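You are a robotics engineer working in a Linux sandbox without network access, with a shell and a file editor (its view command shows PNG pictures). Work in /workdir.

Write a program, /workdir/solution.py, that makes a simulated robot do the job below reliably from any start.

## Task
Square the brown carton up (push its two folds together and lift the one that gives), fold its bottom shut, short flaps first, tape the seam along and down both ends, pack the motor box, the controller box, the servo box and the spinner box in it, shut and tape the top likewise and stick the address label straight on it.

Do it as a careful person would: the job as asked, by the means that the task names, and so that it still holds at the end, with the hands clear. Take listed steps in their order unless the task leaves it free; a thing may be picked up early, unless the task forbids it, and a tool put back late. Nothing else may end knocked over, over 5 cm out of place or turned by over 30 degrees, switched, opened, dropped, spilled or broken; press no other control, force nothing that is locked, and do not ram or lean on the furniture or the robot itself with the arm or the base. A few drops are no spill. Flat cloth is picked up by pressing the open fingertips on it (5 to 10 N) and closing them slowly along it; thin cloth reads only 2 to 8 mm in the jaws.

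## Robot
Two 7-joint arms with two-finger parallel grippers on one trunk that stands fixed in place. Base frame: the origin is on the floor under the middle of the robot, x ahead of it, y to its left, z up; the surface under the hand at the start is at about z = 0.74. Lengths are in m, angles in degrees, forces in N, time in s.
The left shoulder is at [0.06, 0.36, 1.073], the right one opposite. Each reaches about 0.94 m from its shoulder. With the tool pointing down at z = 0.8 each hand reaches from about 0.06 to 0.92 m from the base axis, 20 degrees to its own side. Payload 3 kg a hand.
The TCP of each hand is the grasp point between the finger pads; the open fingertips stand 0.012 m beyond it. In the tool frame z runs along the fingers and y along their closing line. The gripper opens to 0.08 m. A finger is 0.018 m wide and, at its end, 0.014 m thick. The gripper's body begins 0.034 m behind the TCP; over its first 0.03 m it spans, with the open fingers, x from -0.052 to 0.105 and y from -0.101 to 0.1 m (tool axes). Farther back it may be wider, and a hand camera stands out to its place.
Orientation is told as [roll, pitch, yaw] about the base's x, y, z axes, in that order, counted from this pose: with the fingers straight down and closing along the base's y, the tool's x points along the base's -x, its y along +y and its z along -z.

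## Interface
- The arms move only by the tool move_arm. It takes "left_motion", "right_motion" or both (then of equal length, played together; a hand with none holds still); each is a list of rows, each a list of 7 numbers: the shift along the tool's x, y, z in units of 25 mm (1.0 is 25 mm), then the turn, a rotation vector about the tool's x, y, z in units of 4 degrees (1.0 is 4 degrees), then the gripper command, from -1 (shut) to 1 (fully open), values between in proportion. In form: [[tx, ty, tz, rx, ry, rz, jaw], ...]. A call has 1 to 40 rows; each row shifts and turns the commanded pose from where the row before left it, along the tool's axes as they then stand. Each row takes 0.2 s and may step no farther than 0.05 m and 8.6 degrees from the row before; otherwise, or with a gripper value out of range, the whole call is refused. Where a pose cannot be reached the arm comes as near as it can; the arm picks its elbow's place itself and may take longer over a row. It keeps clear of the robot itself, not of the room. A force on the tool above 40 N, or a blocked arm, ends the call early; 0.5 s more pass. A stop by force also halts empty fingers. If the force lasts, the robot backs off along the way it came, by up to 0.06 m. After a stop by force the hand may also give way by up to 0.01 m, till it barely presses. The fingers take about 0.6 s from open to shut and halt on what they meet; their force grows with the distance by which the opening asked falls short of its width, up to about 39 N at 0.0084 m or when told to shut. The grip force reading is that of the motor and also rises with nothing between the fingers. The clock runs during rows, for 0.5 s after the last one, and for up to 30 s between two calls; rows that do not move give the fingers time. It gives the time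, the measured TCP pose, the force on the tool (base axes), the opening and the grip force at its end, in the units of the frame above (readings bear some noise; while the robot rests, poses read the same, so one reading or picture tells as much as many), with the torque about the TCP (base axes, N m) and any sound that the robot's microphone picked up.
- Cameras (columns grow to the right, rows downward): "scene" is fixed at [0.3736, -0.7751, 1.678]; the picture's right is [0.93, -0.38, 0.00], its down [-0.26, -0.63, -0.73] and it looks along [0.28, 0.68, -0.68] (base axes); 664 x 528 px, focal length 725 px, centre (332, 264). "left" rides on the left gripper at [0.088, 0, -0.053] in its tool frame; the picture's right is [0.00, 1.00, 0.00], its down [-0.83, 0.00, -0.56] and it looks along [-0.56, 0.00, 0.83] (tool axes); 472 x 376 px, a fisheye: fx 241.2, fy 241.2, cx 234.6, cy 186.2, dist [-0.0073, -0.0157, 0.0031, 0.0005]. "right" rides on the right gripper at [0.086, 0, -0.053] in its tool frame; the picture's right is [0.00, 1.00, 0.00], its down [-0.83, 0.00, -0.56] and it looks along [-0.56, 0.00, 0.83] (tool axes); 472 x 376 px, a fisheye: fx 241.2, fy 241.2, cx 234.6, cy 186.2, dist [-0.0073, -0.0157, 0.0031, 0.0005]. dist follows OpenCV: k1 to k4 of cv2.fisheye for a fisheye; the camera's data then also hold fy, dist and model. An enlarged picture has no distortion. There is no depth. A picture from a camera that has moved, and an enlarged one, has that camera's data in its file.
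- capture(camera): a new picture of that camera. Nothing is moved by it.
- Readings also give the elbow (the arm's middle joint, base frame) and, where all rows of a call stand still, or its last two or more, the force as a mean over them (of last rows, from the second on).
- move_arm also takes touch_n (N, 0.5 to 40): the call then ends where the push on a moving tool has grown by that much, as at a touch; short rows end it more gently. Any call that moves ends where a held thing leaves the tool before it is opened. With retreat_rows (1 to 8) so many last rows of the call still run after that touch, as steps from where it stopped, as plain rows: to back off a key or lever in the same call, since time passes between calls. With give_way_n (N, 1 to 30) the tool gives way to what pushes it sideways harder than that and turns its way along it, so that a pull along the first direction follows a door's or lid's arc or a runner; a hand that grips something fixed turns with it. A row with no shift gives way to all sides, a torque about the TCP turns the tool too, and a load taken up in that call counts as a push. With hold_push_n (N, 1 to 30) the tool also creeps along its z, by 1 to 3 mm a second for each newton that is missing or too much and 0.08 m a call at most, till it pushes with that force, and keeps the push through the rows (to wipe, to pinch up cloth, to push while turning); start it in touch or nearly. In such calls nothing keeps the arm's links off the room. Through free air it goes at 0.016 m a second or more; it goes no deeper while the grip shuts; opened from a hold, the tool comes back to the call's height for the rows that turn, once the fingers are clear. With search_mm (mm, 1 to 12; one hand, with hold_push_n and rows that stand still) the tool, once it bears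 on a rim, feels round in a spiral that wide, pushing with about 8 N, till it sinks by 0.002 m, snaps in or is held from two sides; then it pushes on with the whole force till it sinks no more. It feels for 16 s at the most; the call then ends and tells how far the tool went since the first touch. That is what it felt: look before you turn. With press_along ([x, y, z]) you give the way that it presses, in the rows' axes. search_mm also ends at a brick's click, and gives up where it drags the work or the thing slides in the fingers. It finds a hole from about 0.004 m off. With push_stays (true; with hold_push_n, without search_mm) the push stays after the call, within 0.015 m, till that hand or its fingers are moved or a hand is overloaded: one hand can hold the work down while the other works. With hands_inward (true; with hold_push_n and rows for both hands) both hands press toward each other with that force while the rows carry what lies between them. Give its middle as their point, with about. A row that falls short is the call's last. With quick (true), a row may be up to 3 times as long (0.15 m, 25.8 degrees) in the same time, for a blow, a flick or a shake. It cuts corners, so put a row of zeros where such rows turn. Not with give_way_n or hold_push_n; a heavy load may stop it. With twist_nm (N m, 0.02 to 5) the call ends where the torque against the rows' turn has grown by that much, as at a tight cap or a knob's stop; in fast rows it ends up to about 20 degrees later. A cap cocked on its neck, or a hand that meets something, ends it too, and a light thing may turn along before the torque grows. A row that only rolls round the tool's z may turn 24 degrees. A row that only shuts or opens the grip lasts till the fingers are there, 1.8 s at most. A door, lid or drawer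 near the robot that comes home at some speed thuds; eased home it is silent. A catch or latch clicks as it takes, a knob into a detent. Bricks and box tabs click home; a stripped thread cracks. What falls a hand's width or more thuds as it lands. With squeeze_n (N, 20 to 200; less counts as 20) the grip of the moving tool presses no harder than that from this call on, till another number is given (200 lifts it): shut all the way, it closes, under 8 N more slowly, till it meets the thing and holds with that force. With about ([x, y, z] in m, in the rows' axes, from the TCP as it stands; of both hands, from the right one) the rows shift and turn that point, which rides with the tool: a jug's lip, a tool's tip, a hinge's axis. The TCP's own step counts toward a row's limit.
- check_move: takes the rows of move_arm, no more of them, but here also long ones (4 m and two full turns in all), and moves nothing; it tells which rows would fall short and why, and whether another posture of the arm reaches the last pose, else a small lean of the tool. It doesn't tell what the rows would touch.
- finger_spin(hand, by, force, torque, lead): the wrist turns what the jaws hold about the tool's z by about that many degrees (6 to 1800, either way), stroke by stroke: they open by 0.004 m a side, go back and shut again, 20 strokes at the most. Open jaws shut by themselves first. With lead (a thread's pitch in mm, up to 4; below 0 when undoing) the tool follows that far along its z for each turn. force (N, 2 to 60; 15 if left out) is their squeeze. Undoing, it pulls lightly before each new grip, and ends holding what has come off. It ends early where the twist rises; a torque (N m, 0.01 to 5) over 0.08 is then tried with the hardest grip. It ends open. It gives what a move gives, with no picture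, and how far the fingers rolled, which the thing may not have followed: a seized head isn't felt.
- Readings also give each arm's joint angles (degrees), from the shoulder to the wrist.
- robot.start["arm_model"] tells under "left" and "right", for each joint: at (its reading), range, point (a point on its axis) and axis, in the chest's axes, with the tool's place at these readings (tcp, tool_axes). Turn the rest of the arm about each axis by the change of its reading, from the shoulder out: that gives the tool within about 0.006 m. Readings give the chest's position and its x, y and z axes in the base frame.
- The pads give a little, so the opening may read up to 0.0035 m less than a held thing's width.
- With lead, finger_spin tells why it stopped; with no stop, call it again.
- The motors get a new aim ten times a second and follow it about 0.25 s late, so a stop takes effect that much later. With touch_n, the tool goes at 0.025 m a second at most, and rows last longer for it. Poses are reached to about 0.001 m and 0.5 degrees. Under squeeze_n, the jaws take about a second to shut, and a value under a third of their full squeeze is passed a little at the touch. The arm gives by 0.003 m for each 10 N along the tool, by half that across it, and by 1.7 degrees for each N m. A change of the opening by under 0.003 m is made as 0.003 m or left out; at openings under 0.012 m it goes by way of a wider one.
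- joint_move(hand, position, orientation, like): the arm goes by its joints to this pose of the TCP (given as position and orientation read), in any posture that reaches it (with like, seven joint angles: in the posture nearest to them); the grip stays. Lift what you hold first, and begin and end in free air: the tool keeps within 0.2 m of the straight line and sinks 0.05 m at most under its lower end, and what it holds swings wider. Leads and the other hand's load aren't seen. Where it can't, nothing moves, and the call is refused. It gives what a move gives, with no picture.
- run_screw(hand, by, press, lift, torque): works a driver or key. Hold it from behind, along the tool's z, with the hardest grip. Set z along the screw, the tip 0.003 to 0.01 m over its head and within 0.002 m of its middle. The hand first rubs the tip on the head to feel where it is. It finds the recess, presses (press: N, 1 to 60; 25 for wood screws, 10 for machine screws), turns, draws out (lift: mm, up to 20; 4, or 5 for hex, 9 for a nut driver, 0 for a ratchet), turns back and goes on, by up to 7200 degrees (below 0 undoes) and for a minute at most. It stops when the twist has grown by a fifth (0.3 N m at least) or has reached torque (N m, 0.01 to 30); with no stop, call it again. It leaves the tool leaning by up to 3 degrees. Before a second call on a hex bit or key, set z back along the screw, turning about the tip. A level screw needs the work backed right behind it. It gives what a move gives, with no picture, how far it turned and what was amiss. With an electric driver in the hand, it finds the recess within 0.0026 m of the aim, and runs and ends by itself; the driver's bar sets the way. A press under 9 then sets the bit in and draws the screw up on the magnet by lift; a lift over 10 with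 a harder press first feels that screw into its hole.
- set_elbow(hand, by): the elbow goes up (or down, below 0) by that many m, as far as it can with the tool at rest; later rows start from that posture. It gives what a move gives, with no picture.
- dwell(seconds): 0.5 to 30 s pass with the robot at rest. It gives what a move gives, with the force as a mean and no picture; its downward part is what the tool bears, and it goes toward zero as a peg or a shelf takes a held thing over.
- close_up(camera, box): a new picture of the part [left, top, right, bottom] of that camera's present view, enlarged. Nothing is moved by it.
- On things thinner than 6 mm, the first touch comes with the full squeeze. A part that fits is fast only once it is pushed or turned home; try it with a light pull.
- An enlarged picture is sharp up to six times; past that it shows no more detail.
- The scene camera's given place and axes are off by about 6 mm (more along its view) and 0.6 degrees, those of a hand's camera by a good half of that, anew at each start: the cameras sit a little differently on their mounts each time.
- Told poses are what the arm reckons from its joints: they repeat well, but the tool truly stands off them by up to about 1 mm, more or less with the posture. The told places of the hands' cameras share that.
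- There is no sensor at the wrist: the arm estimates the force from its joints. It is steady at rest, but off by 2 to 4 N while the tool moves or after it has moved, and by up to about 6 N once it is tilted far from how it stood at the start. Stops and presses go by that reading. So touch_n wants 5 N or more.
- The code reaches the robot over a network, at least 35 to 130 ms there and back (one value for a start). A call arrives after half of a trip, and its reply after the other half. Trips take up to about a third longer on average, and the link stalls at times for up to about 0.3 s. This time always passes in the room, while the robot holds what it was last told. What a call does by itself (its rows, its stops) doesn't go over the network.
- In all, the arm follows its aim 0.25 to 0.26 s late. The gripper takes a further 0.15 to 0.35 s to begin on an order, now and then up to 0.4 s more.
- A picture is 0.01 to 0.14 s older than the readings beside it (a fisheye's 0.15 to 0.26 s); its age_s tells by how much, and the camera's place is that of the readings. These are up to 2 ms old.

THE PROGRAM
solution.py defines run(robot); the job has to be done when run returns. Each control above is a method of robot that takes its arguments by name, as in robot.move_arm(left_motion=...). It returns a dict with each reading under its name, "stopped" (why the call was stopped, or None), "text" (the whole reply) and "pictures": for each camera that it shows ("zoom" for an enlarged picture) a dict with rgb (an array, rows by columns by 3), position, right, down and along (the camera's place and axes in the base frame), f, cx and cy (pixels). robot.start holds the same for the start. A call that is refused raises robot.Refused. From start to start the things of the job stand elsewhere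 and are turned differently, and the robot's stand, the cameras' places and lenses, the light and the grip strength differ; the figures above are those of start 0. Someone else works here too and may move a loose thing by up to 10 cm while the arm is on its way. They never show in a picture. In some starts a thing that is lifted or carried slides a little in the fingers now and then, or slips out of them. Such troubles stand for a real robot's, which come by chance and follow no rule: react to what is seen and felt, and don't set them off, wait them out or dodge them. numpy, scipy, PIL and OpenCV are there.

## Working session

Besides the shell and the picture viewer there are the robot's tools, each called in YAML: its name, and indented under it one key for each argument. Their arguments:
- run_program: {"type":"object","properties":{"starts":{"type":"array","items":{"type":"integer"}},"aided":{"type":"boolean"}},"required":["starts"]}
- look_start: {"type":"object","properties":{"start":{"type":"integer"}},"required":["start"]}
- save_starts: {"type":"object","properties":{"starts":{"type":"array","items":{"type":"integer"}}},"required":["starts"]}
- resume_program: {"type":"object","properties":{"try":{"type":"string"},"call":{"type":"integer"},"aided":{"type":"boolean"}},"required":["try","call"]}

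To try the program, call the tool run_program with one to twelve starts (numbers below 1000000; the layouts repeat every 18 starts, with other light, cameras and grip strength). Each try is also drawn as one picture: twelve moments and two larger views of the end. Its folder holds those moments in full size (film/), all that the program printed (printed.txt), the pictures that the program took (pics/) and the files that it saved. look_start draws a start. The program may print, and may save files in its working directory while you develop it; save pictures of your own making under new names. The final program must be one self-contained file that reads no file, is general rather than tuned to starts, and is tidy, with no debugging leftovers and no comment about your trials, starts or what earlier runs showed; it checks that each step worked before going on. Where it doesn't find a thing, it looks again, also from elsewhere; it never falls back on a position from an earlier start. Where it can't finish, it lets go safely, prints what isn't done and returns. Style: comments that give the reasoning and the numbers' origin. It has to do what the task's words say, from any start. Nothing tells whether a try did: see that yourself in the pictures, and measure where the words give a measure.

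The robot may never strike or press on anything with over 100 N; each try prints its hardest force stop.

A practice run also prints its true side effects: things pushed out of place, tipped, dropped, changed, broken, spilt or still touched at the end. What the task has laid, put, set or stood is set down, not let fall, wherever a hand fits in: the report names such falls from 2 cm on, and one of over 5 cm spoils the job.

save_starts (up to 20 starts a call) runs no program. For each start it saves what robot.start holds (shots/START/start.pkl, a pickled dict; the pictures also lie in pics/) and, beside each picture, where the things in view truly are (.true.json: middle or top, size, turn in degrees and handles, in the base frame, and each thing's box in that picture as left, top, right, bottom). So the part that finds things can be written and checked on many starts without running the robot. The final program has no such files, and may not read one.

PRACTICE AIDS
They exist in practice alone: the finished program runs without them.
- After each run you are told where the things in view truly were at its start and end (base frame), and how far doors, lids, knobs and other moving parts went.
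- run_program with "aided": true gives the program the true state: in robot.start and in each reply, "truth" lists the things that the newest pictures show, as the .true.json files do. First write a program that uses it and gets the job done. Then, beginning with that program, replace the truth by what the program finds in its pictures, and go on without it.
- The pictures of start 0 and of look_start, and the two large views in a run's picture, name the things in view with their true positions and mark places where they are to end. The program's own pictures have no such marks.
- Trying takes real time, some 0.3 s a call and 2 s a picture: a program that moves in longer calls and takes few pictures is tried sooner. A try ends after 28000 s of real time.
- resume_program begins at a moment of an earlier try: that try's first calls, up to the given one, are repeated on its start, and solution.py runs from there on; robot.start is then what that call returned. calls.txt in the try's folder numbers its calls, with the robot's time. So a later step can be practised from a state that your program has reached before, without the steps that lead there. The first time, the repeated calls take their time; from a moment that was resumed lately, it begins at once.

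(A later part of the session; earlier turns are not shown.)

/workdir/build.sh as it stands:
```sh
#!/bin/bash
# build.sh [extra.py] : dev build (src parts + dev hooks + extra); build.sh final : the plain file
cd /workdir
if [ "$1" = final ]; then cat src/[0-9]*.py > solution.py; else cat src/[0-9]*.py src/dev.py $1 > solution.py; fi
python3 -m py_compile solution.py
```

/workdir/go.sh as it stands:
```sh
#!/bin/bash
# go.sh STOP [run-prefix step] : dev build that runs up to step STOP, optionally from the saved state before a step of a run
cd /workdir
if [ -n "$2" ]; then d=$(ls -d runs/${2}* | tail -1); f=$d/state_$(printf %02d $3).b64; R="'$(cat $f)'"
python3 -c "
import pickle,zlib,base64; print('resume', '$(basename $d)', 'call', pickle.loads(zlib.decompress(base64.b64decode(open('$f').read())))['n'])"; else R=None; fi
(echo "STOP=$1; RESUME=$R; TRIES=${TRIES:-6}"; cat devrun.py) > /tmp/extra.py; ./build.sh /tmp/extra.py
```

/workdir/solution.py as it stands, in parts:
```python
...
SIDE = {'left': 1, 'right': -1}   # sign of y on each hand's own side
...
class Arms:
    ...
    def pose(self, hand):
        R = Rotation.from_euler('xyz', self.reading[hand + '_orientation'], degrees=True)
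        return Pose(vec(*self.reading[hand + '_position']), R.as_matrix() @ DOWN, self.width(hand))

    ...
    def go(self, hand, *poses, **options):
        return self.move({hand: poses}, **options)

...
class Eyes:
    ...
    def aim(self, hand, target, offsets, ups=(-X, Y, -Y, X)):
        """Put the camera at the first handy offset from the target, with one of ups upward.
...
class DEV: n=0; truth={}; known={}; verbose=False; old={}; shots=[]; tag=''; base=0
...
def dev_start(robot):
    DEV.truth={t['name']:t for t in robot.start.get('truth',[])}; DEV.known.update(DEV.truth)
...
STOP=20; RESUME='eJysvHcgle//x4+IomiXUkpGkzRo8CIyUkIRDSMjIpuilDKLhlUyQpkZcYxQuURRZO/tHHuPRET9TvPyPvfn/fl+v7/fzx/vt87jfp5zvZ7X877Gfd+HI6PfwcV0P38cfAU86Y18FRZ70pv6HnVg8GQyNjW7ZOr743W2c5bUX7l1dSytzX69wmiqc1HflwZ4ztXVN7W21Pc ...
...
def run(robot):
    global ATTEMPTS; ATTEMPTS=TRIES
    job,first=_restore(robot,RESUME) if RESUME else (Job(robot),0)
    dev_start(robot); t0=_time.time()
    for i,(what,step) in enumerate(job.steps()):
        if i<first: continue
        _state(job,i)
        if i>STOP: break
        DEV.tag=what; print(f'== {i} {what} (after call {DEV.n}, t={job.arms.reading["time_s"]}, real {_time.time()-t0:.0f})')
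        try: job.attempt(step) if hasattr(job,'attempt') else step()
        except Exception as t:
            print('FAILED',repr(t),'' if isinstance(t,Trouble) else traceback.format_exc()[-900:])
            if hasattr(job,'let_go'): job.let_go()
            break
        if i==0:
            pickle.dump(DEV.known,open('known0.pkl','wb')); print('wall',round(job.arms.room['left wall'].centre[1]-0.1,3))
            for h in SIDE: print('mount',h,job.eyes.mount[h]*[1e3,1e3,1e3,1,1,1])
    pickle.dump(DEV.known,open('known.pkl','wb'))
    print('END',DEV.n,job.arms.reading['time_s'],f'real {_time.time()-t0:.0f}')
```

resume_program:
  try: "077_start12"
  call: 637
  aided: true

```text
start 12: the program ran to its end; ended at 1083 s after 75 calls; force stops 0; side effects: none; picture: runs/079_start12/film.png
truly, at the start (base frame, m): brown carton middle [0.555, -0.025, 0.742], turned -111.0 degrees; motor box middle [0.578, 0.208, 0.759], turned -134.0 degrees; brown carton inside top [0.516, -0.01, 0.818], turned -111.0 degrees; controller box middle [0.512, 0.376, 0.752], turned 104.0 degrees; servo box middle [0.688, 0.221, 0.755], turned 179.0 degrees; spinner box middle [0.673, 0.346, 0.76], turned -2.0 degrees; address label middle [0.895, 0.254, 0.815], turned -74.0 degrees; brown carton back bottom flap middle [0.422, -0.135, 0.751], turned to 0.0 degrees (shut 90.0, open 0.0); brown carton front bottom flap middle [0.475, 0.005, 0.742], turned to 0.0 degrees (shut 90.0, open 0.0); brown carton left bottom flap middle [0.491, 0.037, 0.748], turned to 0.0 degrees (shut 90.0, open 0.0); brown carton right bottom flap middle [0.413, -0.169, 0.744], turned to -0.0 degrees (shut 90.0, open 0.0); brown carton back wall middle [0.503, -0.165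, 0.751], turned to 178.0 degrees (shut 90.0, open 0.0); brown carton left wall middle [0.568, 0.008, 0.748], turned to 2.0 degrees (shut 90.0, open 0.0); brown carton right wall middle [0.49, -0.199, 0.744], turned to 2.0 degrees (shut 90.0, open 0.0); brown carton back top flap middle [0.584, -0.196, 0.751], turned to 0.0 degrees (shut 90.0, open 0.0); brown carton left top flap middle [0.645, -0.021, 0.748], turned to 0.0 degrees (shut 90.0, open 0.0)
truly, at the end (base frame, m): brown carton middle [0.587, -0.081, 0.79], turned 178.0 degrees; address label middle [0.59, 0.036, 0.84], turned -91.0 degrees; red tape gun middle [0.619, -0.371, 0.769], turned 0.0 degrees; brown carton front top flap middle [0.588, -0.043, 0.838], turned to 90.6 degrees (shut 90.0, open 0.0); brown carton back top flap middle [0.587, 0.035, 0.838], turned to 90.6 degrees (shut 90.0, open 0.0); brown carton back wall middle [0.589, 0.073, 0.79], turned to 91.8 degrees (shut 90.0, open 0.0); brown carton right top flap middle [0.514, 0.0, 0.828], turned to 99.3 degrees (shut 90.0, open 0.0)
truly, parts that move: brown carton back bottom flap turns from 90 (shut) to 0 (open) degrees: 0 at the start, 0 to 0 on the way, 0 at the end; brown carton front bottom flap turns from 90 (shut) to 0 (open) degrees: 0 at the start, 0 to 0 on the way, 0 at the end; brown carton left bottom flap turns from 90 (shut) to 0 (open) degrees: 0 at the start, 0 to 0 on the way, 0 at the end; brown carton right bottom flap turns from 90 (shut) to 0 (open) degrees: -0 at the start, -0 to 96.3 on the way, 96.3 at the end; brown carton back wall turns from 90 (shut) to 0 (open) degrees: 178 at the start, 91.8 to 178 on the way, 91.8 at the end; brown carton left wall turns from 90 (shut) to 0 (open) degrees: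 2 at the start, 2 to 88.2 on the way, 88.2 at the end; brown carton right wall turns from 90 (shut) to 0 (open) degrees: 2 at the start, 2 to 88.2 on the way, 88.2 at the end; brown carton back top flap turns from 90 (shut) to 0 (open) degrees: 0 at the start, 0 to 90.6 on the way, 90.6 at the end
```

```bash
cd /workdir && grep -v '^  \[[0-9]*\][jd].*| $' runs/079_start12/log.txt | cut -c1-150 | tail -50; sed -n '/def label_in_hand/,/^    def [a-z_]*(/p' src/4_eyes.py; grep -n 'def ' src/4_eyes.py
```

```text
spot label 0.97 [ 0.895  0.255 16.223] err -0.2,0.6,0.2
  [654]m L 809,230,965 F2,0,-0 w48  | 
  [655]m L 837,238,826 F3,-1,0 w29  | 
  [656]m L 856,245,827 F2,-2,-1 w29  | 
  [657]m L 857,244,835 F2,-1,-1 w13  |  label(897,255,822,y-74,t0)
  [658]m L 857,244,835 F1,-1,-1 w0  |  label(898,255,825,y-74,t3)
  [659]m L 853,242,845 F3,-0,-2 w0  |  label(893,253,830,y-74,t17)
  [660]m L 799,227,935 F3,-1,-0 w0  |  label(833,235,904,y-74,t43)
  [661]m L 799,227,935 F3,-1,-0 w0  | 
  [662]j L 845,170,1188 F3,-0,-2 w0 q2,26,17,85,-92,32,13  |  label(883,181,1163,y-69,t37)
  [663]j L 586,-4,1000 F1,-1,-1 w0 q17,12,18,122,-69,26,0  |  label(615,-3,963,y-89,t52)
  [664]m L 586,-4,1000 F1,-1,-0 w0  | 
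  [665]m L 586,-5,931 F2,-0,0 w0  |  label(613,-4,892,y-89,t56)
fit_label [ 0.0025 -0.0019  4.4592  4.5772] 1.0 0.8890339425587467
  [670]m L 585,38,918 F2,0,0 w0  |  label(612,35,879,y-91,t56)
  [671]m L 553,40,864 F-0,0,2 w1  | C=586,-80,790,y178,t90 label(594,36,851,y-91,t1)
  [672]m L 559,39,869 F1,0,-2 w14  | C=587,-81,790,y178,t90 label@l(1,17,37)
  [673]d  |  label(595,36,851,y-91,t2)
  [674]m L 539,40,870 F2,-1,-1 w14  |  label(590,36,840,y-91,t1)
  [675]m L 509,41,908 F2,-0,0 w14  | 
  [678]m R 450,-330,1100 F-1,0,-2 w50  | 
fit_label [0.0021 0.0406 1.1148] 1.0 1.0
label_on [0.0021 0.0406 1.1148] ([0.59, 0.036, 0.84], -91.0, 1)
== 19 press the label down (after call 683, t=1054.7, real 36)
  [685]m L 621,35,912 F0,-2,1 w20  | 
  [686]m L 621,35,868 F1,-1,1 w20  | 
  [687]m L 622,35,855 F1,-1,1 w20  | 
  [688]m L 621,35,853 F1,-1,2 w20  | 
  [689]m L 621,35,853 F-1,1,7 w20  | 
  [690]m L 621,35,853 F-2,1,9 w20  | 
  [691]m L 621,35,868 F0,-0,-0 w20  | 
  [692]m L 592,36,868 F2,-1,0 w20  | 
  [693]m L 591,36,855 F1,-0,-0 w20  | 
  [694]m L 591,36,853 F1,0,2 w20  | 
  [695]m L 591,36,853 F-0,1,6 w20  | 
  [696]m L 591,36,853 F-1,1,8 w20  | 
  [697]m L 591,36,869 F2,-0,-0 w20  | 
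  [698]m L 561,37,867 F2,-2,0 w20  | 
  [699]m L 561,37,855 F1,-0,1 w20  | 
  [700]m L 562,37,853 F0,-0,2 w20  | 
  [701]m L 562,37,853 F-2,1,7 w20  | 
  [702]m L 562,37,853 F-2,1,9 w20  | 
  [703]m L 561,37,869 F1,-1,-0 w20  | 
  [704]m L 561,37,928 F1,-0,-1 w20  | 
fit_label [0.0019 0.0405 1.089 ] 1.0 1.0
label_on [0.0019 0.0405 1.089 ] ([0.59, 0.036, 0.84], -91.0, 1)
== 20 take the hands clear (after call 707, t=1076.3, real 44)
  [710]m L 450,330,1100 F0,-1,0 w20  | 
  [712]m R 450,-331,1100 F-1,0,-1 w50  | 
END 712 1083.1 real 46
    def label_in_hand(self, carton, side):
        """How the label, which the left hand holds above the carton, has slid in the fingers.

        Returns its shift and turn (x, y, yaw) in its own axes, or None if it is not there."""
        axes = label_axes(self.arms.pose('left'), side)

        def shape(x):
            # It droops by x[3], some 5 degrees.
            return axes.p + placed(LABEL + vec(LABEL_HELD, 0, -LABEL_Z), x) @ (axes.R @ turn(Y, x[3])).T
        guess = vec(0, 0, 0, 5)
        middle, ahead = shape(guess).mean((0, 1)), turn(Z, carton.place[2]) @ X
        self.aim('right', middle, [turn(Z, -aside) @ ahead * far + high * Z
                                   for aside in (25, 0, 45) for far, high in ((0.14, 0.22), (0.12, 0.25))])
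        found = fit_label(self.zoom('right', middle, 0.08), carton, shape, guess, (0.01, 0.01, 10, 3))
        return None if found is None else found[:3]

    def label_on(self, carton, expected):
70:def moved_block(block, place):
81:def carton_faces(carton):
104:def carton_blocks(carton):
119:def fit_carton(carton, pictures):
121:    def carton_at(x):
124:    def shape(x):
134:def top_of(carton):
138:def shows_tape(picture, carton, x, down):
142:    def colour(y):
153:def label_axes(pose, side):
158:def fit_label(picture, carton, shape, guess, spread):
173:    def __init__(self, arms):
195:    def picture(self, hand, data):
198:    def glance(self, hand):
202:    def zoom(self, hand, target, radius):
214:    def aim(self, hand, target, offsets, ups=(-X, Y, -Y, X)):
232:    def look(self, hand, target, radius, distance, aside=0.0):
239:    def sweep(self, shift=0.0):
251:    def calibrate(self, hand, place):
268:            def seen_from_mount(x, picture=picture):
281:    def find_wall(self, picture):
294:    def find_leaflet(self, pictures):
299:        def brownness(spots, yaw):
318:    def enter_leaflet(self, place):
330:    def enter(self, name, place):
344:    def forget(self, name):
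348:    def spot_flat(self, pictures, near=ANYWHERE):
357:        def slot_depth(yaw):
368:    def spot_label(self, pictures, near=ANYWHERE):
391:    def spot_gun(self, pictures, near=ANYWHERE):
402:    def spot(self, name, pictures, near=ANYWHERE):
413:    def locate(self, name, hand):
436:    def unmoved(self, hand, faces, colour, tolerance):
445:        def shape(x):
457:    def enter_carton(self, *states):
463:    def measure(self, *states):
477:    def locate_carton(self, *states):
495:    def seam_shows(self, carton):
500:    def untaped(self, carton):
519:    def label_in_hand(self, carton, side):
525:        def shape(x):
535:    def label_on(self, carton, expected):
537:        def shape(x):
```

```bash
cd /workdir && sed -n '/^== 6/,/^== 7/p' runs/077_start9/log.txt | grep -v '^  \[[0-9]*\][jd].*| $' | cut -c1-150 | head -50; ls runs/077_start9; sed -n 325,435p src/4_eyes.py
```

```text
== 6 tape the bottom (after call 228, t=346.6, real 149)
spot gun 0.96 [ 0.729 -0.295 26.575] err 0.5,1.4,-0.4
  [235]m R 676,-350,866 F1,-0,-2 w50  | 
  [236]m R 675,-350,806 F1,1,-0 w50  | 
  [239]m R 675,-350,766 F1,0,-1 w50  | 
  [240]m R 675,-350,766 F2,-0,-0 w22  | 
  [241]d  |  gun@r(-36,17,7)
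[243]m R 675,-350,912 F1,1,-2 w0 q3,19,-2,123,19,24,-42 STOP stopped in row 8 (right hand): the held thing left the tool; the commanded pose is now th
Trouble: stopped in row 8 (right hand): the held thing left the tool; the commanded pose is now the measured one.
  [244]m R 675,-350,980 F0,0,-0 w0  | 
carton 0.86 [ 0.607  0.002 -3.315] sh2 [98. 98.] [52. 52.] err -0.6,-1.1,-0.3 true lw89 [100, 100, 54, 54, 0, 0, 0, 0]
spot gun 0.92 [ 0.725 -0.33  23.764] err 0.1,0.4,-0.2
  [257]m R 669,-382,866 F2,1,-0 w50  | 
  [258]m R 669,-381,805 F1,0,-0 w50  | 
  [261]m R 669,-381,766 F0,1,1 w50  | 
  [262]m R 669,-382,765 F0,1,-0 w22  | 
  [263]d  |  gun@r(-37,17,7)
[265]m R 670,-382,924 F-1,-0,-2 w0 q-0,17,-2,124,18,25,-41 STOP stopped in row 8 (right hand): the held thing left the tool; the commanded pose is now
Trouble: stopped in row 8 (right hand): the held thing left the tool; the commanded pose is now the measured one.
  [266]m R 670,-381,980 F1,1,-1 w0  | 
carton 0.87 [ 0.608  0.002 -3.245] sh2 [98. 98.] [52. 52.] err -0.5,-1.5,-0.2 true lw89 [100, 100, 54, 54, 0, 0, 0, 0]
spot gun 0.60 [ 0.622 -0.482 69.866] err -57.5,-133.9,-0.1
spot gun 0.69 [ 0.631 -0.469 73.935] err -48.4,-121.2,3.9
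spot gun 0.68 [ 0.63  -0.462 70.163] err -49.8,-113.9,0.2
spot gun 0.61 [ 0.627 -0.47  77.128] err -52.3,-121.9,7.1
spot gun 0.57 [ 0.622 -0.487 75.705] err -57.8,-139.5,5.7
spot gun 0.65 [ 0.622 -0.468 82.872] err -57.2,-120.6,12.9
Trouble: the gun is not to be found.
carton 0.93 [ 0.608  0.002 -3.291] sh2 [98. 98.] [52. 52.] err -0.3,-1.2,-0.3 true lw89 [100, 100, 54, 54, 0, 0, 0, 0]
spot gun 0.61 [ 0.627 -0.475 70.442] err -52.2,-127.7,0.4
spot gun 0.64 [ 0.631 -0.47  74.721] err -48.6,-122.3,4.7
spot gun 0.68 [ 0.63  -0.462 70.705] err -49.3,-114.1,0.7
spot gun 0.62 [ 0.631 -0.47  72.902] err -48.6,-122.5,2.9
spot gun 0.58 [ 0.621 -0.487 75.265] err -58.7,-139.2,5.3
spot gun 0.64 [ 0.622 -0.469 83.019] err -57.3,-121.2,13.0
Trouble: the gun is not to be found.
carton 0.90 [ 0.608  0.002 -3.223] sh2 [97. 98.] [52. 52.] err -0.4,-1.1,-0.2 true lw89 [100, 100, 54, 54, 0, 0, 0, 0]
spot gun 0.61 [ 0.625 -0.475 75.986] err -54.4,-127.2,6.0
spot gun 0.67 [ 0.632 -0.464 72.376] err -47.6,-116.3,2.4
spot gun 0.68 [ 0.629 -0.462 70.163] err -50.3,-114.3,0.2
spot gun 0.62 [ 0.629 -0.47  74.952] err -50.3,-122.3,5.0
spot gun 0.57 [ 0.622 -0.487 76.557] err -57.3,-139.7,6.6
spot gun 0.64 [ 0.622 -0.469 83.002] err -57.4,-120.8,13.0
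Trouble: the gun is not to be found.
carton 0.89 [ 0.608  0.002 -3.307] sh2 [97. 98.] [52. 52.] err -0.2,-1.2,-0.3 true lw89 [100, 100, 54, 54, 0, 0, 0, 0]
spot gun 0.61 [ 0.627 -0.475 70.478] err -51.9,-127.4,0.5
spot gun 0.67 [ 0.632 -0.466 72.946] err -47.5,-118.5,2.9
spot gun 0.69 [  0.629  -0.463 429.961] err -50.2,-115.3,-0.0
spot gun 0.60 [ 0.621 -0.487 76.421] err -58.8,-139.6,6.4
spot gun 0.58 [ 0.623 -0.484 75.66 ] err -56.7,-136.5,5.7
calls.txt
film
film.png
known.pkl
known0.pkl
log.txt
pics
printed.txt
shots.pkl
solution.py
state_00.b64
state_01.b64
state_02.b64
state_03.b64
state_04.b64
state_05.b64
state_06.b64
        back = placed(vec([0.185, 0.21, 0], [0.185, -0.21, 0]), place)[:, 0].max()
        self.arms.room['far wall'] = upright_block(back + 0.1, 0, 0, (0.2, 2, 1.5))

    # ---- loose things ----

    def enter(self, name, place):
        """Note where a thing lies, and make it an obstacle there."""
        self.places[name] = vec(*place)
        if name == 'gun':
            parts = {'gun ' + part: block for part, block in GUN[self.gun].parts.items()}
        elif name == 'label':
            parts = {'feeder': FEEDER, 'label': upright_block(0, 0, 0, (0.09, 0.06, 0.002), LABEL_Z)}
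        elif name == 'flat':
            self.forget('carton')
            parts = {'carton': upright_block(0, 0, 0, (*2 * FLAT_HALF, 0.013))}
        else:
            parts = {name: upright_block(0, 0, 0, self.sizes[name])}
        self.arms.room.update({key: moved_block(block, place) for key, block in parts.items()})

    def forget(self, name):
        for key in [key for key in self.arms.room if key.startswith(name)]:
            del self.arms.room[key]

    def spot_flat(self, pictures, near=ANYWHERE):
        match, _, place = search(pictures, 'card', [FLAT], near)
        if match < 0.5:
            return match, None
        # The dark slots between the upper flaps tell which way round it lies.
        along, across = np.meshgrid(np.linspace(-0.012, 0.012, 25), np.linspace(0.06, 0.11, 6))
        strips = np.stack([np.r_[along, along] + FLAT_SLOT, np.r_[across, -across],
                           np.full((12, 25), TABLE + 0.01)], -1)

        def slot_depth(yaw):
            depths = []
            for picture in pictures:
                uv = picture.project(placed(strips, (*place[:2], yaw)))
                values = sample(picture.value, uv)
                depths += [*(1 - values.min(1) / values.max(1))[sample(picture.seen, uv).all(1)]]
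            return np.median(depths) if depths else 0
        place = (*place[:2], wrap(max((place[2], place[2] + 180), key=slot_depth)))
        views = [(picture, picture.mask('card', 0.36), lambda x: placed(FLAT, x)) for picture in pictures]
        return match, fit(place, (0.02, 0.02, 5), views, 0.008)

    def spot_label(self, pictures, near=ANYWHERE):
        """Find the dark feeder; the label is the white patch that overhangs one of its sides."""
        best = (0.0, None)
        body = cuboid(FEEDER._replace(centre=FEEDER.centre * Z))
        for picture in pictures:
            # Darker and paler than the blue box, whose hue it shares.
            slate = picture.coloured('slate') & (picture.saturation < 0.2) & (picture.value < 0.62)
            size = int(0.008 * picture.f / (picture.position[2] - LABEL_Z)) | 1
            slate = cv2.morphologyEx(slate.astype(np.uint8), cv2.MORPH_OPEN, np.ones((size, size)))
            hulls = np.zeros(picture.shape, np.uint8)
            for outline in outlines(slate):
                cv2.fillConvexPoly(hulls, cv2.convexHull(outline), 1)
            match, _, place = search([picture], hulls > 0, [body], near)
            if match > best[0]:
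                white = picture.mask((hulls > slate) & (picture.value > 0.62), 0.25)
                way = max((vec(*place[:2] - FEEDER.centre[0] * turn(Z, yaw)[:2, 0], wrap(yaw))
                           for yaw in place[2] + np.arange(4) * 90),
                          key=lambda way: picture.cover(placed(LABEL_BACK, way), white))
                if picture.cover(placed(LABEL_BACK, way), white) > 0.5:
                    views = [(picture, white, lambda x: placed(LABEL, x))]
                    best = (match, fit(way, (0.004, 0.004, 2), views, 0.008))
        return best

    def spot_gun(self, pictures, near=ANYWHERE):
        match, index, place = search(pictures, 'red', [attitude.red for attitude in GUN.values()], near)
        if match > 0.5:
            self.gun = list(GUN)[index]
        if match > 0.5 and self.gun == 'standing':
            # The handle looks alike from both ends; the roll of tape stands beyond its front.
            place = max((place, place + vec(0, 0, 180)), key=lambda way: sum(
                picture.cover(placed(cuboid(STANDING_GUN['roll']), way), picture.mask('card', 0.3))
                for picture in pictures))
        return match, place

    def spot(self, name, pictures, near=ANYWHERE):
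        """How well the pictures show a thing, from 0 to 1, and its place."""
        if name == 'flat':
            return self.spot_flat(pictures, near)
        if name == 'label':
            return self.spot_label(pictures, near)
        if name == 'gun':
            return self.spot_gun(pictures, near)
        return search(pictures, BOXES[name].colour,
                      [cuboid(upright_block(0, 0, 0, self.sizes[name]))], near)[::2]

    def locate(self, name, hand):
        """Measure a thing from close by. If it is not where it was, search the whole table."""
        radius, distance = {'flat': (0.24, 0.36), 'gun': (0.18, 0.3),
                            'label': (0.11, 0.22)}.get(name, (0.09, 0.22))
        for shift in (0.0, 0.04, -0.04):
            if name in self.places:
                middle = vec(*self.places[name][:2], TABLE + 0.02)
                if name == 'gun':
                    middle = placed(GUN[self.gun].middle, self.places[name])
                if name == 'label':
                    middle = placed(vec(0.03, 0, LABEL_Z - 0.02), self.places[name])
                # Each try looks from another side, in case glare or a neighbour spoilt the last.
                picture = self.look(hand, middle, radius, distance, aside=8 * shift)
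                match, place = self.spot(name, [picture], (middle, radius))
                # The flat carton may merge with the roll of tape or the leaflet's drawings.
                if match > (0.7 if name == 'flat' else 0.8):
                    self.enter(name, place)
                    return place
            match, place = self.spot(name, self.sweep(shift))
            if match > 0.5:
                self.enter(name, place)
        raise Trouble(f'the {name} is not to be found')
```

```bash
cd /workdir && sed -n 1,135p src/2_arms.py
```

```text
# ======================================================================================
# The arms
# ======================================================================================

# Joint ranges and link offsets, as robot.start["arm_model"] gives them. Each offset leads
# from a joint to the next (the last to the TCP), in the axes of the link between them.
RANGES = vec([-164, 164], [-99, 99], [-164, 164], [6, 174], [-164, 164], [-33, 179], [-209, 119])
LINKS = vec([0, 0, 0], [0, 0, 0.316], [0.0825, 0, 0], [-0.0825, 0, 0.384], [0, 0, 0],
            [-0.088, 0, 0.107], [0, 0, 0.1])
SHOULDERS = {hand: vec(0.06, 0.36 * side, 1.073) for hand, side in SIDE.items()}

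# Spheres that cover the right arm's links, sized from its pictures: link, x, y, z, radius.
# The left arm is its mirror image. Link 7 stands for the tool frame. The first five, up to
# the elbow, are the upper arm.
LINK_SPHERES = vec(
    [1, 0, 0, 0.12, 0.065], [1, 0, 0, 0.21, 0.065], [2, 0.02, 0.02, -0.02, 0.07],
    [3, 0, 0.05, 0, 0.065], [3, 0, -0.05, 0, 0.065], [3, -0.06, -0.02, 0.05, 0.065],
    [3, -0.0825, 0, 0.12, 0.06], [4, 0, 0, -0.2, 0.06], [4, 0, 0.055, -0.14, 0.045],
    [4, 0, 0.08, -0.07, 0.045], [4, 0, 0.075, 0, 0.06], [5, 0, -0.005, 0, 0.06],
    [5, -0.088, 0, 0.01, 0.055], [5, -0.07, 0, -0.035, 0.055], [7, 0, 0, -0.14, 0.048],
    [7, 0.045, 0.045, -0.128, 0.038])
UPPER_ARM = 5
# The same for the gripper's body, the block behind it and its camera (tool frame).
HAND_SPHERES = vec(
    *[[0, y, z, 0.023] for y in np.linspace(-0.08, 0.08, 7) for z in (-0.055, -0.086)],
    [-0.032, 0.012, -0.063, 0.023], [-0.032, -0.012, -0.063, 0.023],
    [0.052, 0, -0.078, 0.02], [0.092, 0, -0.066, 0.019])

FLIGHT_GAP = 0.025   # room kept in free flight: covers the spheres' and the sighting errors
STIFFNESS = 3000     # N/m of an arm along its tool, from the robot's description
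LEVER = 0.3          # m that one radian counts as, where turns and shifts are weighed together


def hand_spheres(jaw):
    """x, y, z, radius of the spheres that cover a hand with this opening (tool frame)."""
    fingers = [[0, side * (jaw / 2 + out), z, radius] for side in (1, -1)
               for out, z, radius in ((0.007, 0.003, 0.009), (0.014, -0.02, 0.014))]
    return np.vstack([HAND_SPHERES, fingers])


def carried(spheres, pose):
    """Spheres given in a pose's own axes, in the base frame."""
    return np.column_stack([pose.p + spheres[:, :3] @ pose.R.T, spheres[:, 3]])


def chain(hand, q):
    """Origins (n, 8, 3) and axes (n, 8, 3, 3) of the seven links and the tool, for postures q."""
    count = len(q)
    origins, axes = np.empty((count, 8, 3)), np.empty((count, 8, 3, 3))
    p, R = np.tile(SHOULDERS[hand], (count, 1)), np.tile(np.eye(3), (count, 1, 1))
    cosines, sines = cos(q)[..., None], sin(q)[..., None]
    for i in range(7):
        # Odd joints bend about y; even ones roll about z, in mirrored sense on the two arms.
        a, b, s = (2, 0, sines[:, i]) if i % 2 else (0, 1, -SIDE[hand] * sines[:, i])
        first, second = R[..., a].copy(), R[..., b].copy()
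        R[..., a] = cosines[:, i] * first + s * second
        R[..., b] = cosines[:, i] * second - s * first
        origins[:, i], axes[:, i] = p, R
        p = p + R @ LINKS[i]
    origins[:, 7], axes[:, 7] = p, R
    return origins, axes


def jacobian(hand, origins, axes):
    joints = np.where((np.arange(7) % 2 == 1)[:, None], axes[:, :7, :, 1],
                      -SIDE[hand] * axes[:, :7, :, 2])
    shifts = np.cross(joints, origins[:, 7:] - origins[:, :7])
    return np.swapaxes(np.concatenate([shifts, LEVER * joints], -1), 1, 2)


def pursue(hand, q, pose, rounds):
    """Move postures q to a pose by least joint motion, as the arm itself does along rows.

    Returns the new postures and by how much each misses the pose."""
    for i in range(rounds + 1):
        origins, axes = chain(hand, q)
        swing = Rotation.from_matrix(pose.R @ np.swapaxes(axes[:, 7], 1, 2)).as_rotvec()
        miss = np.hstack([pose.p - origins[:, 7], LEVER * swing])
        if i == rounds:
            return q, np.linalg.norm(miss, axis=1)
        J = jacobian(hand, origins, axes)
        Jt = np.swapaxes(J, 1, 2)
        dq = np.degrees(Jt @ np.linalg.solve(J @ Jt + 1e-4 * np.eye(6), miss[..., None]))[..., 0]
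        q = np.clip(q + dq / np.maximum(1, np.abs(dq).max(1, keepdims=True) / 25), *RANGES.T)


class Arms:
    """Drives the two arms and keeps them off what is known of the room."""

    def __init__(self, robot):
        self.robot = robot
        self.reading = robot.start
        self.random = np.random.default_rng(0)
        # The robot keeps its commanded pose between calls, and with it any preload.
        self.aim = {hand: self.pose(hand)._replace(jaw=OPEN) for hand in SIDE}
        self.load = {hand: np.empty((0, 4)) for hand in SIDE}   # spheres of what a hand holds
        self.room = {'table': Block(vec(0.7, 0, TABLE - 0.5), np.eye(3), vec(1, 1.5, 0.5)),
                     'mast': upright_block(-0.08, 0, 0, (0.16, 0.16, 1.2))}
        for hand, shoulder in SHOULDERS.items():
            self.room[hand + ' column'] = upright_block(*shoulder[:2], 0, (0.15, 0.15, 0.36))

    # ---- readings ----

    def pose(self, hand):
        R = Rotation.from_euler('xyz', self.reading[hand + '_orientation'], degrees=True)
        return Pose(vec(*self.reading[hand + '_position']), R.as_matrix() @ DOWN, self.width(hand))

    def width(self, hand):
        return self.reading[hand + '_gripper_width']

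    def force(self, hand):
        return vec(*self.reading[hand + '_wrist_force'])

    def joints(self, hand):
        return vec(*self.reading[hand + '_joint angles'])

    def call(self, control, **arguments):
        reply = getattr(self.robot, control)(**arguments)
        if 'left_position' in reply:
            self.reading = reply
        return reply

    def wait(self, seconds):
        self.call('dwell', seconds=seconds)

    def settle(self, hand):
        """After a stop the robot's commanded pose is wherever the hand has come to be."""
        self.aim[hand] = self.pose(hand)._replace(jaw=self.aim[hand].jaw)

    # ---- straight motion ----

    def move(self, ways, step=0.04, swing=8, **options):
        """Take hands through their lists of poses, in step with each other.

        step and swing bound a row of 0.2 s. Returns whether the touch asked for in the
```

```bash
cd /workdir && cat > mid.py <<'EOF'
#!/usr/bin/env python3
"""mid.py RUN STEP CALL STOP 'python lines' : dev build that resumes in the middle of a step, with nothing held."""
import sys,subprocess
run,step,call,stop=sys.argv[1:5]; code=sys.argv[5] if len(sys.argv)>5 else 'pass'
subprocess.run(['./go.sh',stop,run,step])
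s=open('solution.py').read()
s=s.replace("    dev_start(robot); t0=_time.time()\n","    DEV.n=%s\n    for h in SIDE: job.arms.aim[h]=job.arms.pose(h)\n    %s\n    dev_start(robot); t0=_time.time()\n"%(call,code))
open('solution.py','w').write(s)
EOF
chmod +x mid.py; ./mid.py 077_start9 6 266 6 "job.gun_home=vec(0.729,-0.295,26.6); job.eyes.enter('gun',vec(0.725,-0.33,23.8))"; python3 -m py_compile solution.py
```

```text
resume 077_start9 call 228
```

resume_program:
  try: "077_start9"
  call: 266
  aided: true

```text
start 9: the program ran to its end; ended at 582 s after 120 calls; force stops 0; side effects: none; picture: runs/080_start9/film.png
truly, at the start (base frame, m): brown carton middle [0.629, 0.024, 0.742], turned -92.0 degrees; motor box middle [0.817, 0.448, 0.759], turned 75.0 degrees; brown carton inside top [0.587, 0.026, 0.818], turned -92.0 degrees; controller box middle [0.644, 0.224, 0.752], turned -69.0 degrees; servo box middle [0.678, 0.417, 0.755], turned -117.0 degrees; spinner box middle [0.756, 0.274, 0.76], turned 7.0 degrees; address label middle [0.906, 0.37, 0.815], turned -89.0 degrees; brown carton back bottom flap middle [0.537, -0.122, 0.751], turned to 0.0 degrees (shut 90.0, open 0.0); brown carton right bottom flap middle [0.539, -0.157, 0.744], turned to -0.0 degrees (shut 90.0, open 0.0); brown carton front bottom flap middle [0.543, 0.028, 0.742], turned to 0.0 degrees (shut 90.0, open 0.0); brown carton back wall middle [0.623, -0.126, 0.751], turned to 178.0 degrees (shut 90.0, open 0.0); brown carton left bottom flap middle [0.548, 0.063, 0.748], turned to 0.0 degrees (shut 90.0, open 0.0); brown carton right wall middle [0.621, -0.161, 0.744], turned to 2.0 degrees (shut 90.0, open 0.0); brown carton left wall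 middle [0.63, 0.059, 0.748], turned to 2.0 degrees (shut 90.0, open 0.0); brown carton back top flap middle [0.709, -0.129, 0.751], turned to 0.0 degrees (shut 90.0, open 0.0); brown carton right top flap middle [0.704, -0.164, 0.744], turned to -0.0 degrees (shut 90.0, open 0.0)
truly, at the end (base frame, m): brown carton middle [0.603, -0.068, 0.864], turned -2.0 degrees; motor box middle [0.817, 0.448, 0.759], turned 75.0 degrees; brown carton inside top [0.606, 0.009, 0.906], turned -2.0 degrees; controller box middle [0.624, 0.265, 0.752], turned -69.0 degrees; servo box middle [0.678, 0.417, 0.755], turned -117.0 degrees; spinner box middle [0.756, 0.274, 0.76], turned 7.0 degrees; address label middle [0.906, 0.37, 0.815], turned -89.0 degrees; brown carton left bottom flap middle [0.534, 0.011, 0.902], turned to 99.7 degrees (shut 90.0, open 0.0); brown carton right bottom flap middle [0.683, 0.007, 0.901], turned to 100.3 degrees (shut 90.0, open 0.0); brown carton front bottom flap middle [0.605, -0.03, 0.912], turned to 90.6 degrees (shut 90.0, open 0.0); brown carton left wall middle [0.497, 0.013, 0.864], turned to 88.0 degrees (shut 90.0, open 0.0); brown carton right wall middle [0.72, 0.004, 0.864], turned to 88.0 degrees (shut 90.0, open 0.0); brown carton back bottom flap middle [0.613, 0.047, 0.912], turned to 90.6 degrees (shut 90.0, open 0.0); brown carton back wall middle [0.614, 0.085, 0.864], turned to 92.0 degrees (shut 90.0, open 0.0); brown carton right top flap middle [0.72, 0.004, 0.782], turned to -0.0 degrees (shut 90.0, open 0.0); brown carton left top flap middle [0.497, 0.013, 0.782], turned to 0.0 degrees (shut 90.0, open 0.0)
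truly, parts that move: brown carton back bottom flap turns from 90 (shut) to 0 (open) degrees: 0 at the start, -0.1 to 90.8 on the way, 90.6 at the end; brown carton right bottom flap turns from 90 (shut) to 0 (open) degrees: -0 at the start, -0 to 172 on the way, 100.3 at the end; brown carton front bottom flap turns from 90 (shut) to 0 (open) degrees: 0 at the start, 0 to 90.7 on the way, 90.6 at the end; brown carton back wall turns from 90 (shut) to 0 (open) degrees: 178 at the start, 45 to 178 on the way, 92 at the end; brown carton left bottom flap turns from 90 (shut) to 0 (open) degrees: 0 at the start, 0 to 172 on the way, 99.7 at the end; brown carton right wall turns from 90 (shut) to 0 (open) degrees: 2 at the start, 2 to 135 on the way, 88 at the end; brown carton left wall turns from 90 (shut) to 0 (open) degrees: 2 at the start, 2 to 135 on the way, 88 at the end; brown carton back top flap turns from 90 (shut) to 0 (open) degrees: 0 at the start, 0 to 1.8 on the way, 1.8 at the end
```

```bash
cd /workdir && grep -v '^  \[[0-9]*\][jd].*| $' runs/080_start9/log.txt | cut -c1-130 | (head -32; echo ...; tail -22)
```

```text
== 6 tape the bottom (after call 266, t=390.7, real 0)
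  [267]j R 715,-370,997 F0,0,0 w0 q2,30,-3,85,1,77,-2  | kb=54 fb=54 lb=100 lw=89 rb=100 C=602,-74,864,y-3,t90
spot gun 0.75 [ 0.621 -0.473 70.057] err -58.5,-125.7,0.1
spot gun 0.69 [ 0.624 -0.462 68.961] err -55.2,-114.1,-1.0
spot gun 0.90 [ 0.625 -0.465 69.799] err -54.7,-117.3,-0.2
  [285]m R 609,-505,868 F0,0,-1 w50  | 
  [286]m R 610,-505,767 F1,-1,-1 w50  | 
  [287]m R 610,-505,767 F2,-1,-1 w22  | 
[288]m R 610,-505,978 F0,-0,-3 w22  |  JUMP gun(654,-432,869,y70,t131)
[289]m R 610,-505,1057 F1,-1,-5 w22  |  JUMP gun(641,-469,925,y70,t113)
[290]m R 756,-270,1050 F0,-0,-5 w22  |  JUMP gun(774,-242,913,y27,t82)
[291]m R 546,-374,900 F1,0,-1 w22  |  JUMP gun(650,-304,838,y26,t30)
[292]m R 506,-395,770 F2,1,-1 w22  |  JUMP gun(622,-317,773,y26,t2)
  [293]m R 506,-394,770 F0,1,-0 w50  |  gun(622,-320,769,y27,t0)
  [294]m R 461,-417,856 F1,0,-1 w50  | 
spot gun 0.96 [ 0.65  -0.296 26.555] err 0.1,1.7,-0.4
  [303]m R 597,-350,867 F0,2,-2 w50  | 
  [304]m R 596,-350,807 F1,-0,-2 w50  | 
  [307]m R 597,-351,766 F1,0,-1 w50  | 
  [308]m R 597,-351,766 F2,0,-1 w22  | 
  [309]d  |  gun@r(-35,18,7)
  [311]m R 597,-351,987 F2,1,-6 w22  | 
  [316]m L 533,7,1050 F1,-1,-0 w80 R 786,-6,1194 F1,-0,-4 w22  | 
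  [317]m L 532,6,990 F0,-1,-0 w80  | 
  [318]m L 532,7,943 F2,-1,5 w44  | kb=76 fb=75 ft=1 lw=88 C=602,-73,864,y-3,t90
  [320]m L 532,6,929 F0,-1,9 w44  | kb=90 fb=90
  [321]m R 781,-6,1048 F0,0,-6 w22  | 
[322]m R 748,-5,1087 F7,-0,-6 w22  heard: rip, rip | C=601,-73,865,y-3,t90
  [323]m R 778,-5,1112 F1,1,-4 w22  | C=602,-73,864,y-3,t90
  [324]m R 778,-5,1109 F1,0,-5 w22  | 
  [325]m R 778,-5,1106 F2,1,-6 w22  | 
  [326]m R 778,-5,1103 F1,0,-5 w22  | 
...
```

```bash
cd /workdir && grep -v '^  \[[0-9]*\][jd].*| $' runs/080_start9/log.txt | cut -c1-130 | tail -8; ./go.sh 20
```

```text
  [366]m R 676,-350,917 F-0,-1,-6 w22  | 
  [367]m R 677,-349,792 F0,0,-5 w22  | 
[368]m R 677,-349,766 F-0,1,-4 w22 q-5,38,7,119,21,8,-47 STOP stopped in row 14 (right hand): the force on the tool changed by as 
  [369]m R 677,-349,767 F1,1,-1 w50  | 
  [370]m R 677,-349,886 F2,0,-2 w50  |  gun(702,-317,769,y26,t0)
carton 0.80 [ 0.609  0.009 -2.186] sh3 [98. 98.] [89. 86.] err 0.8,0.6,-0.2 true lw88 [100, 100, 91, 91, 0, 0, 2, 0]
untaped []
END 386 582.3 real 99
```

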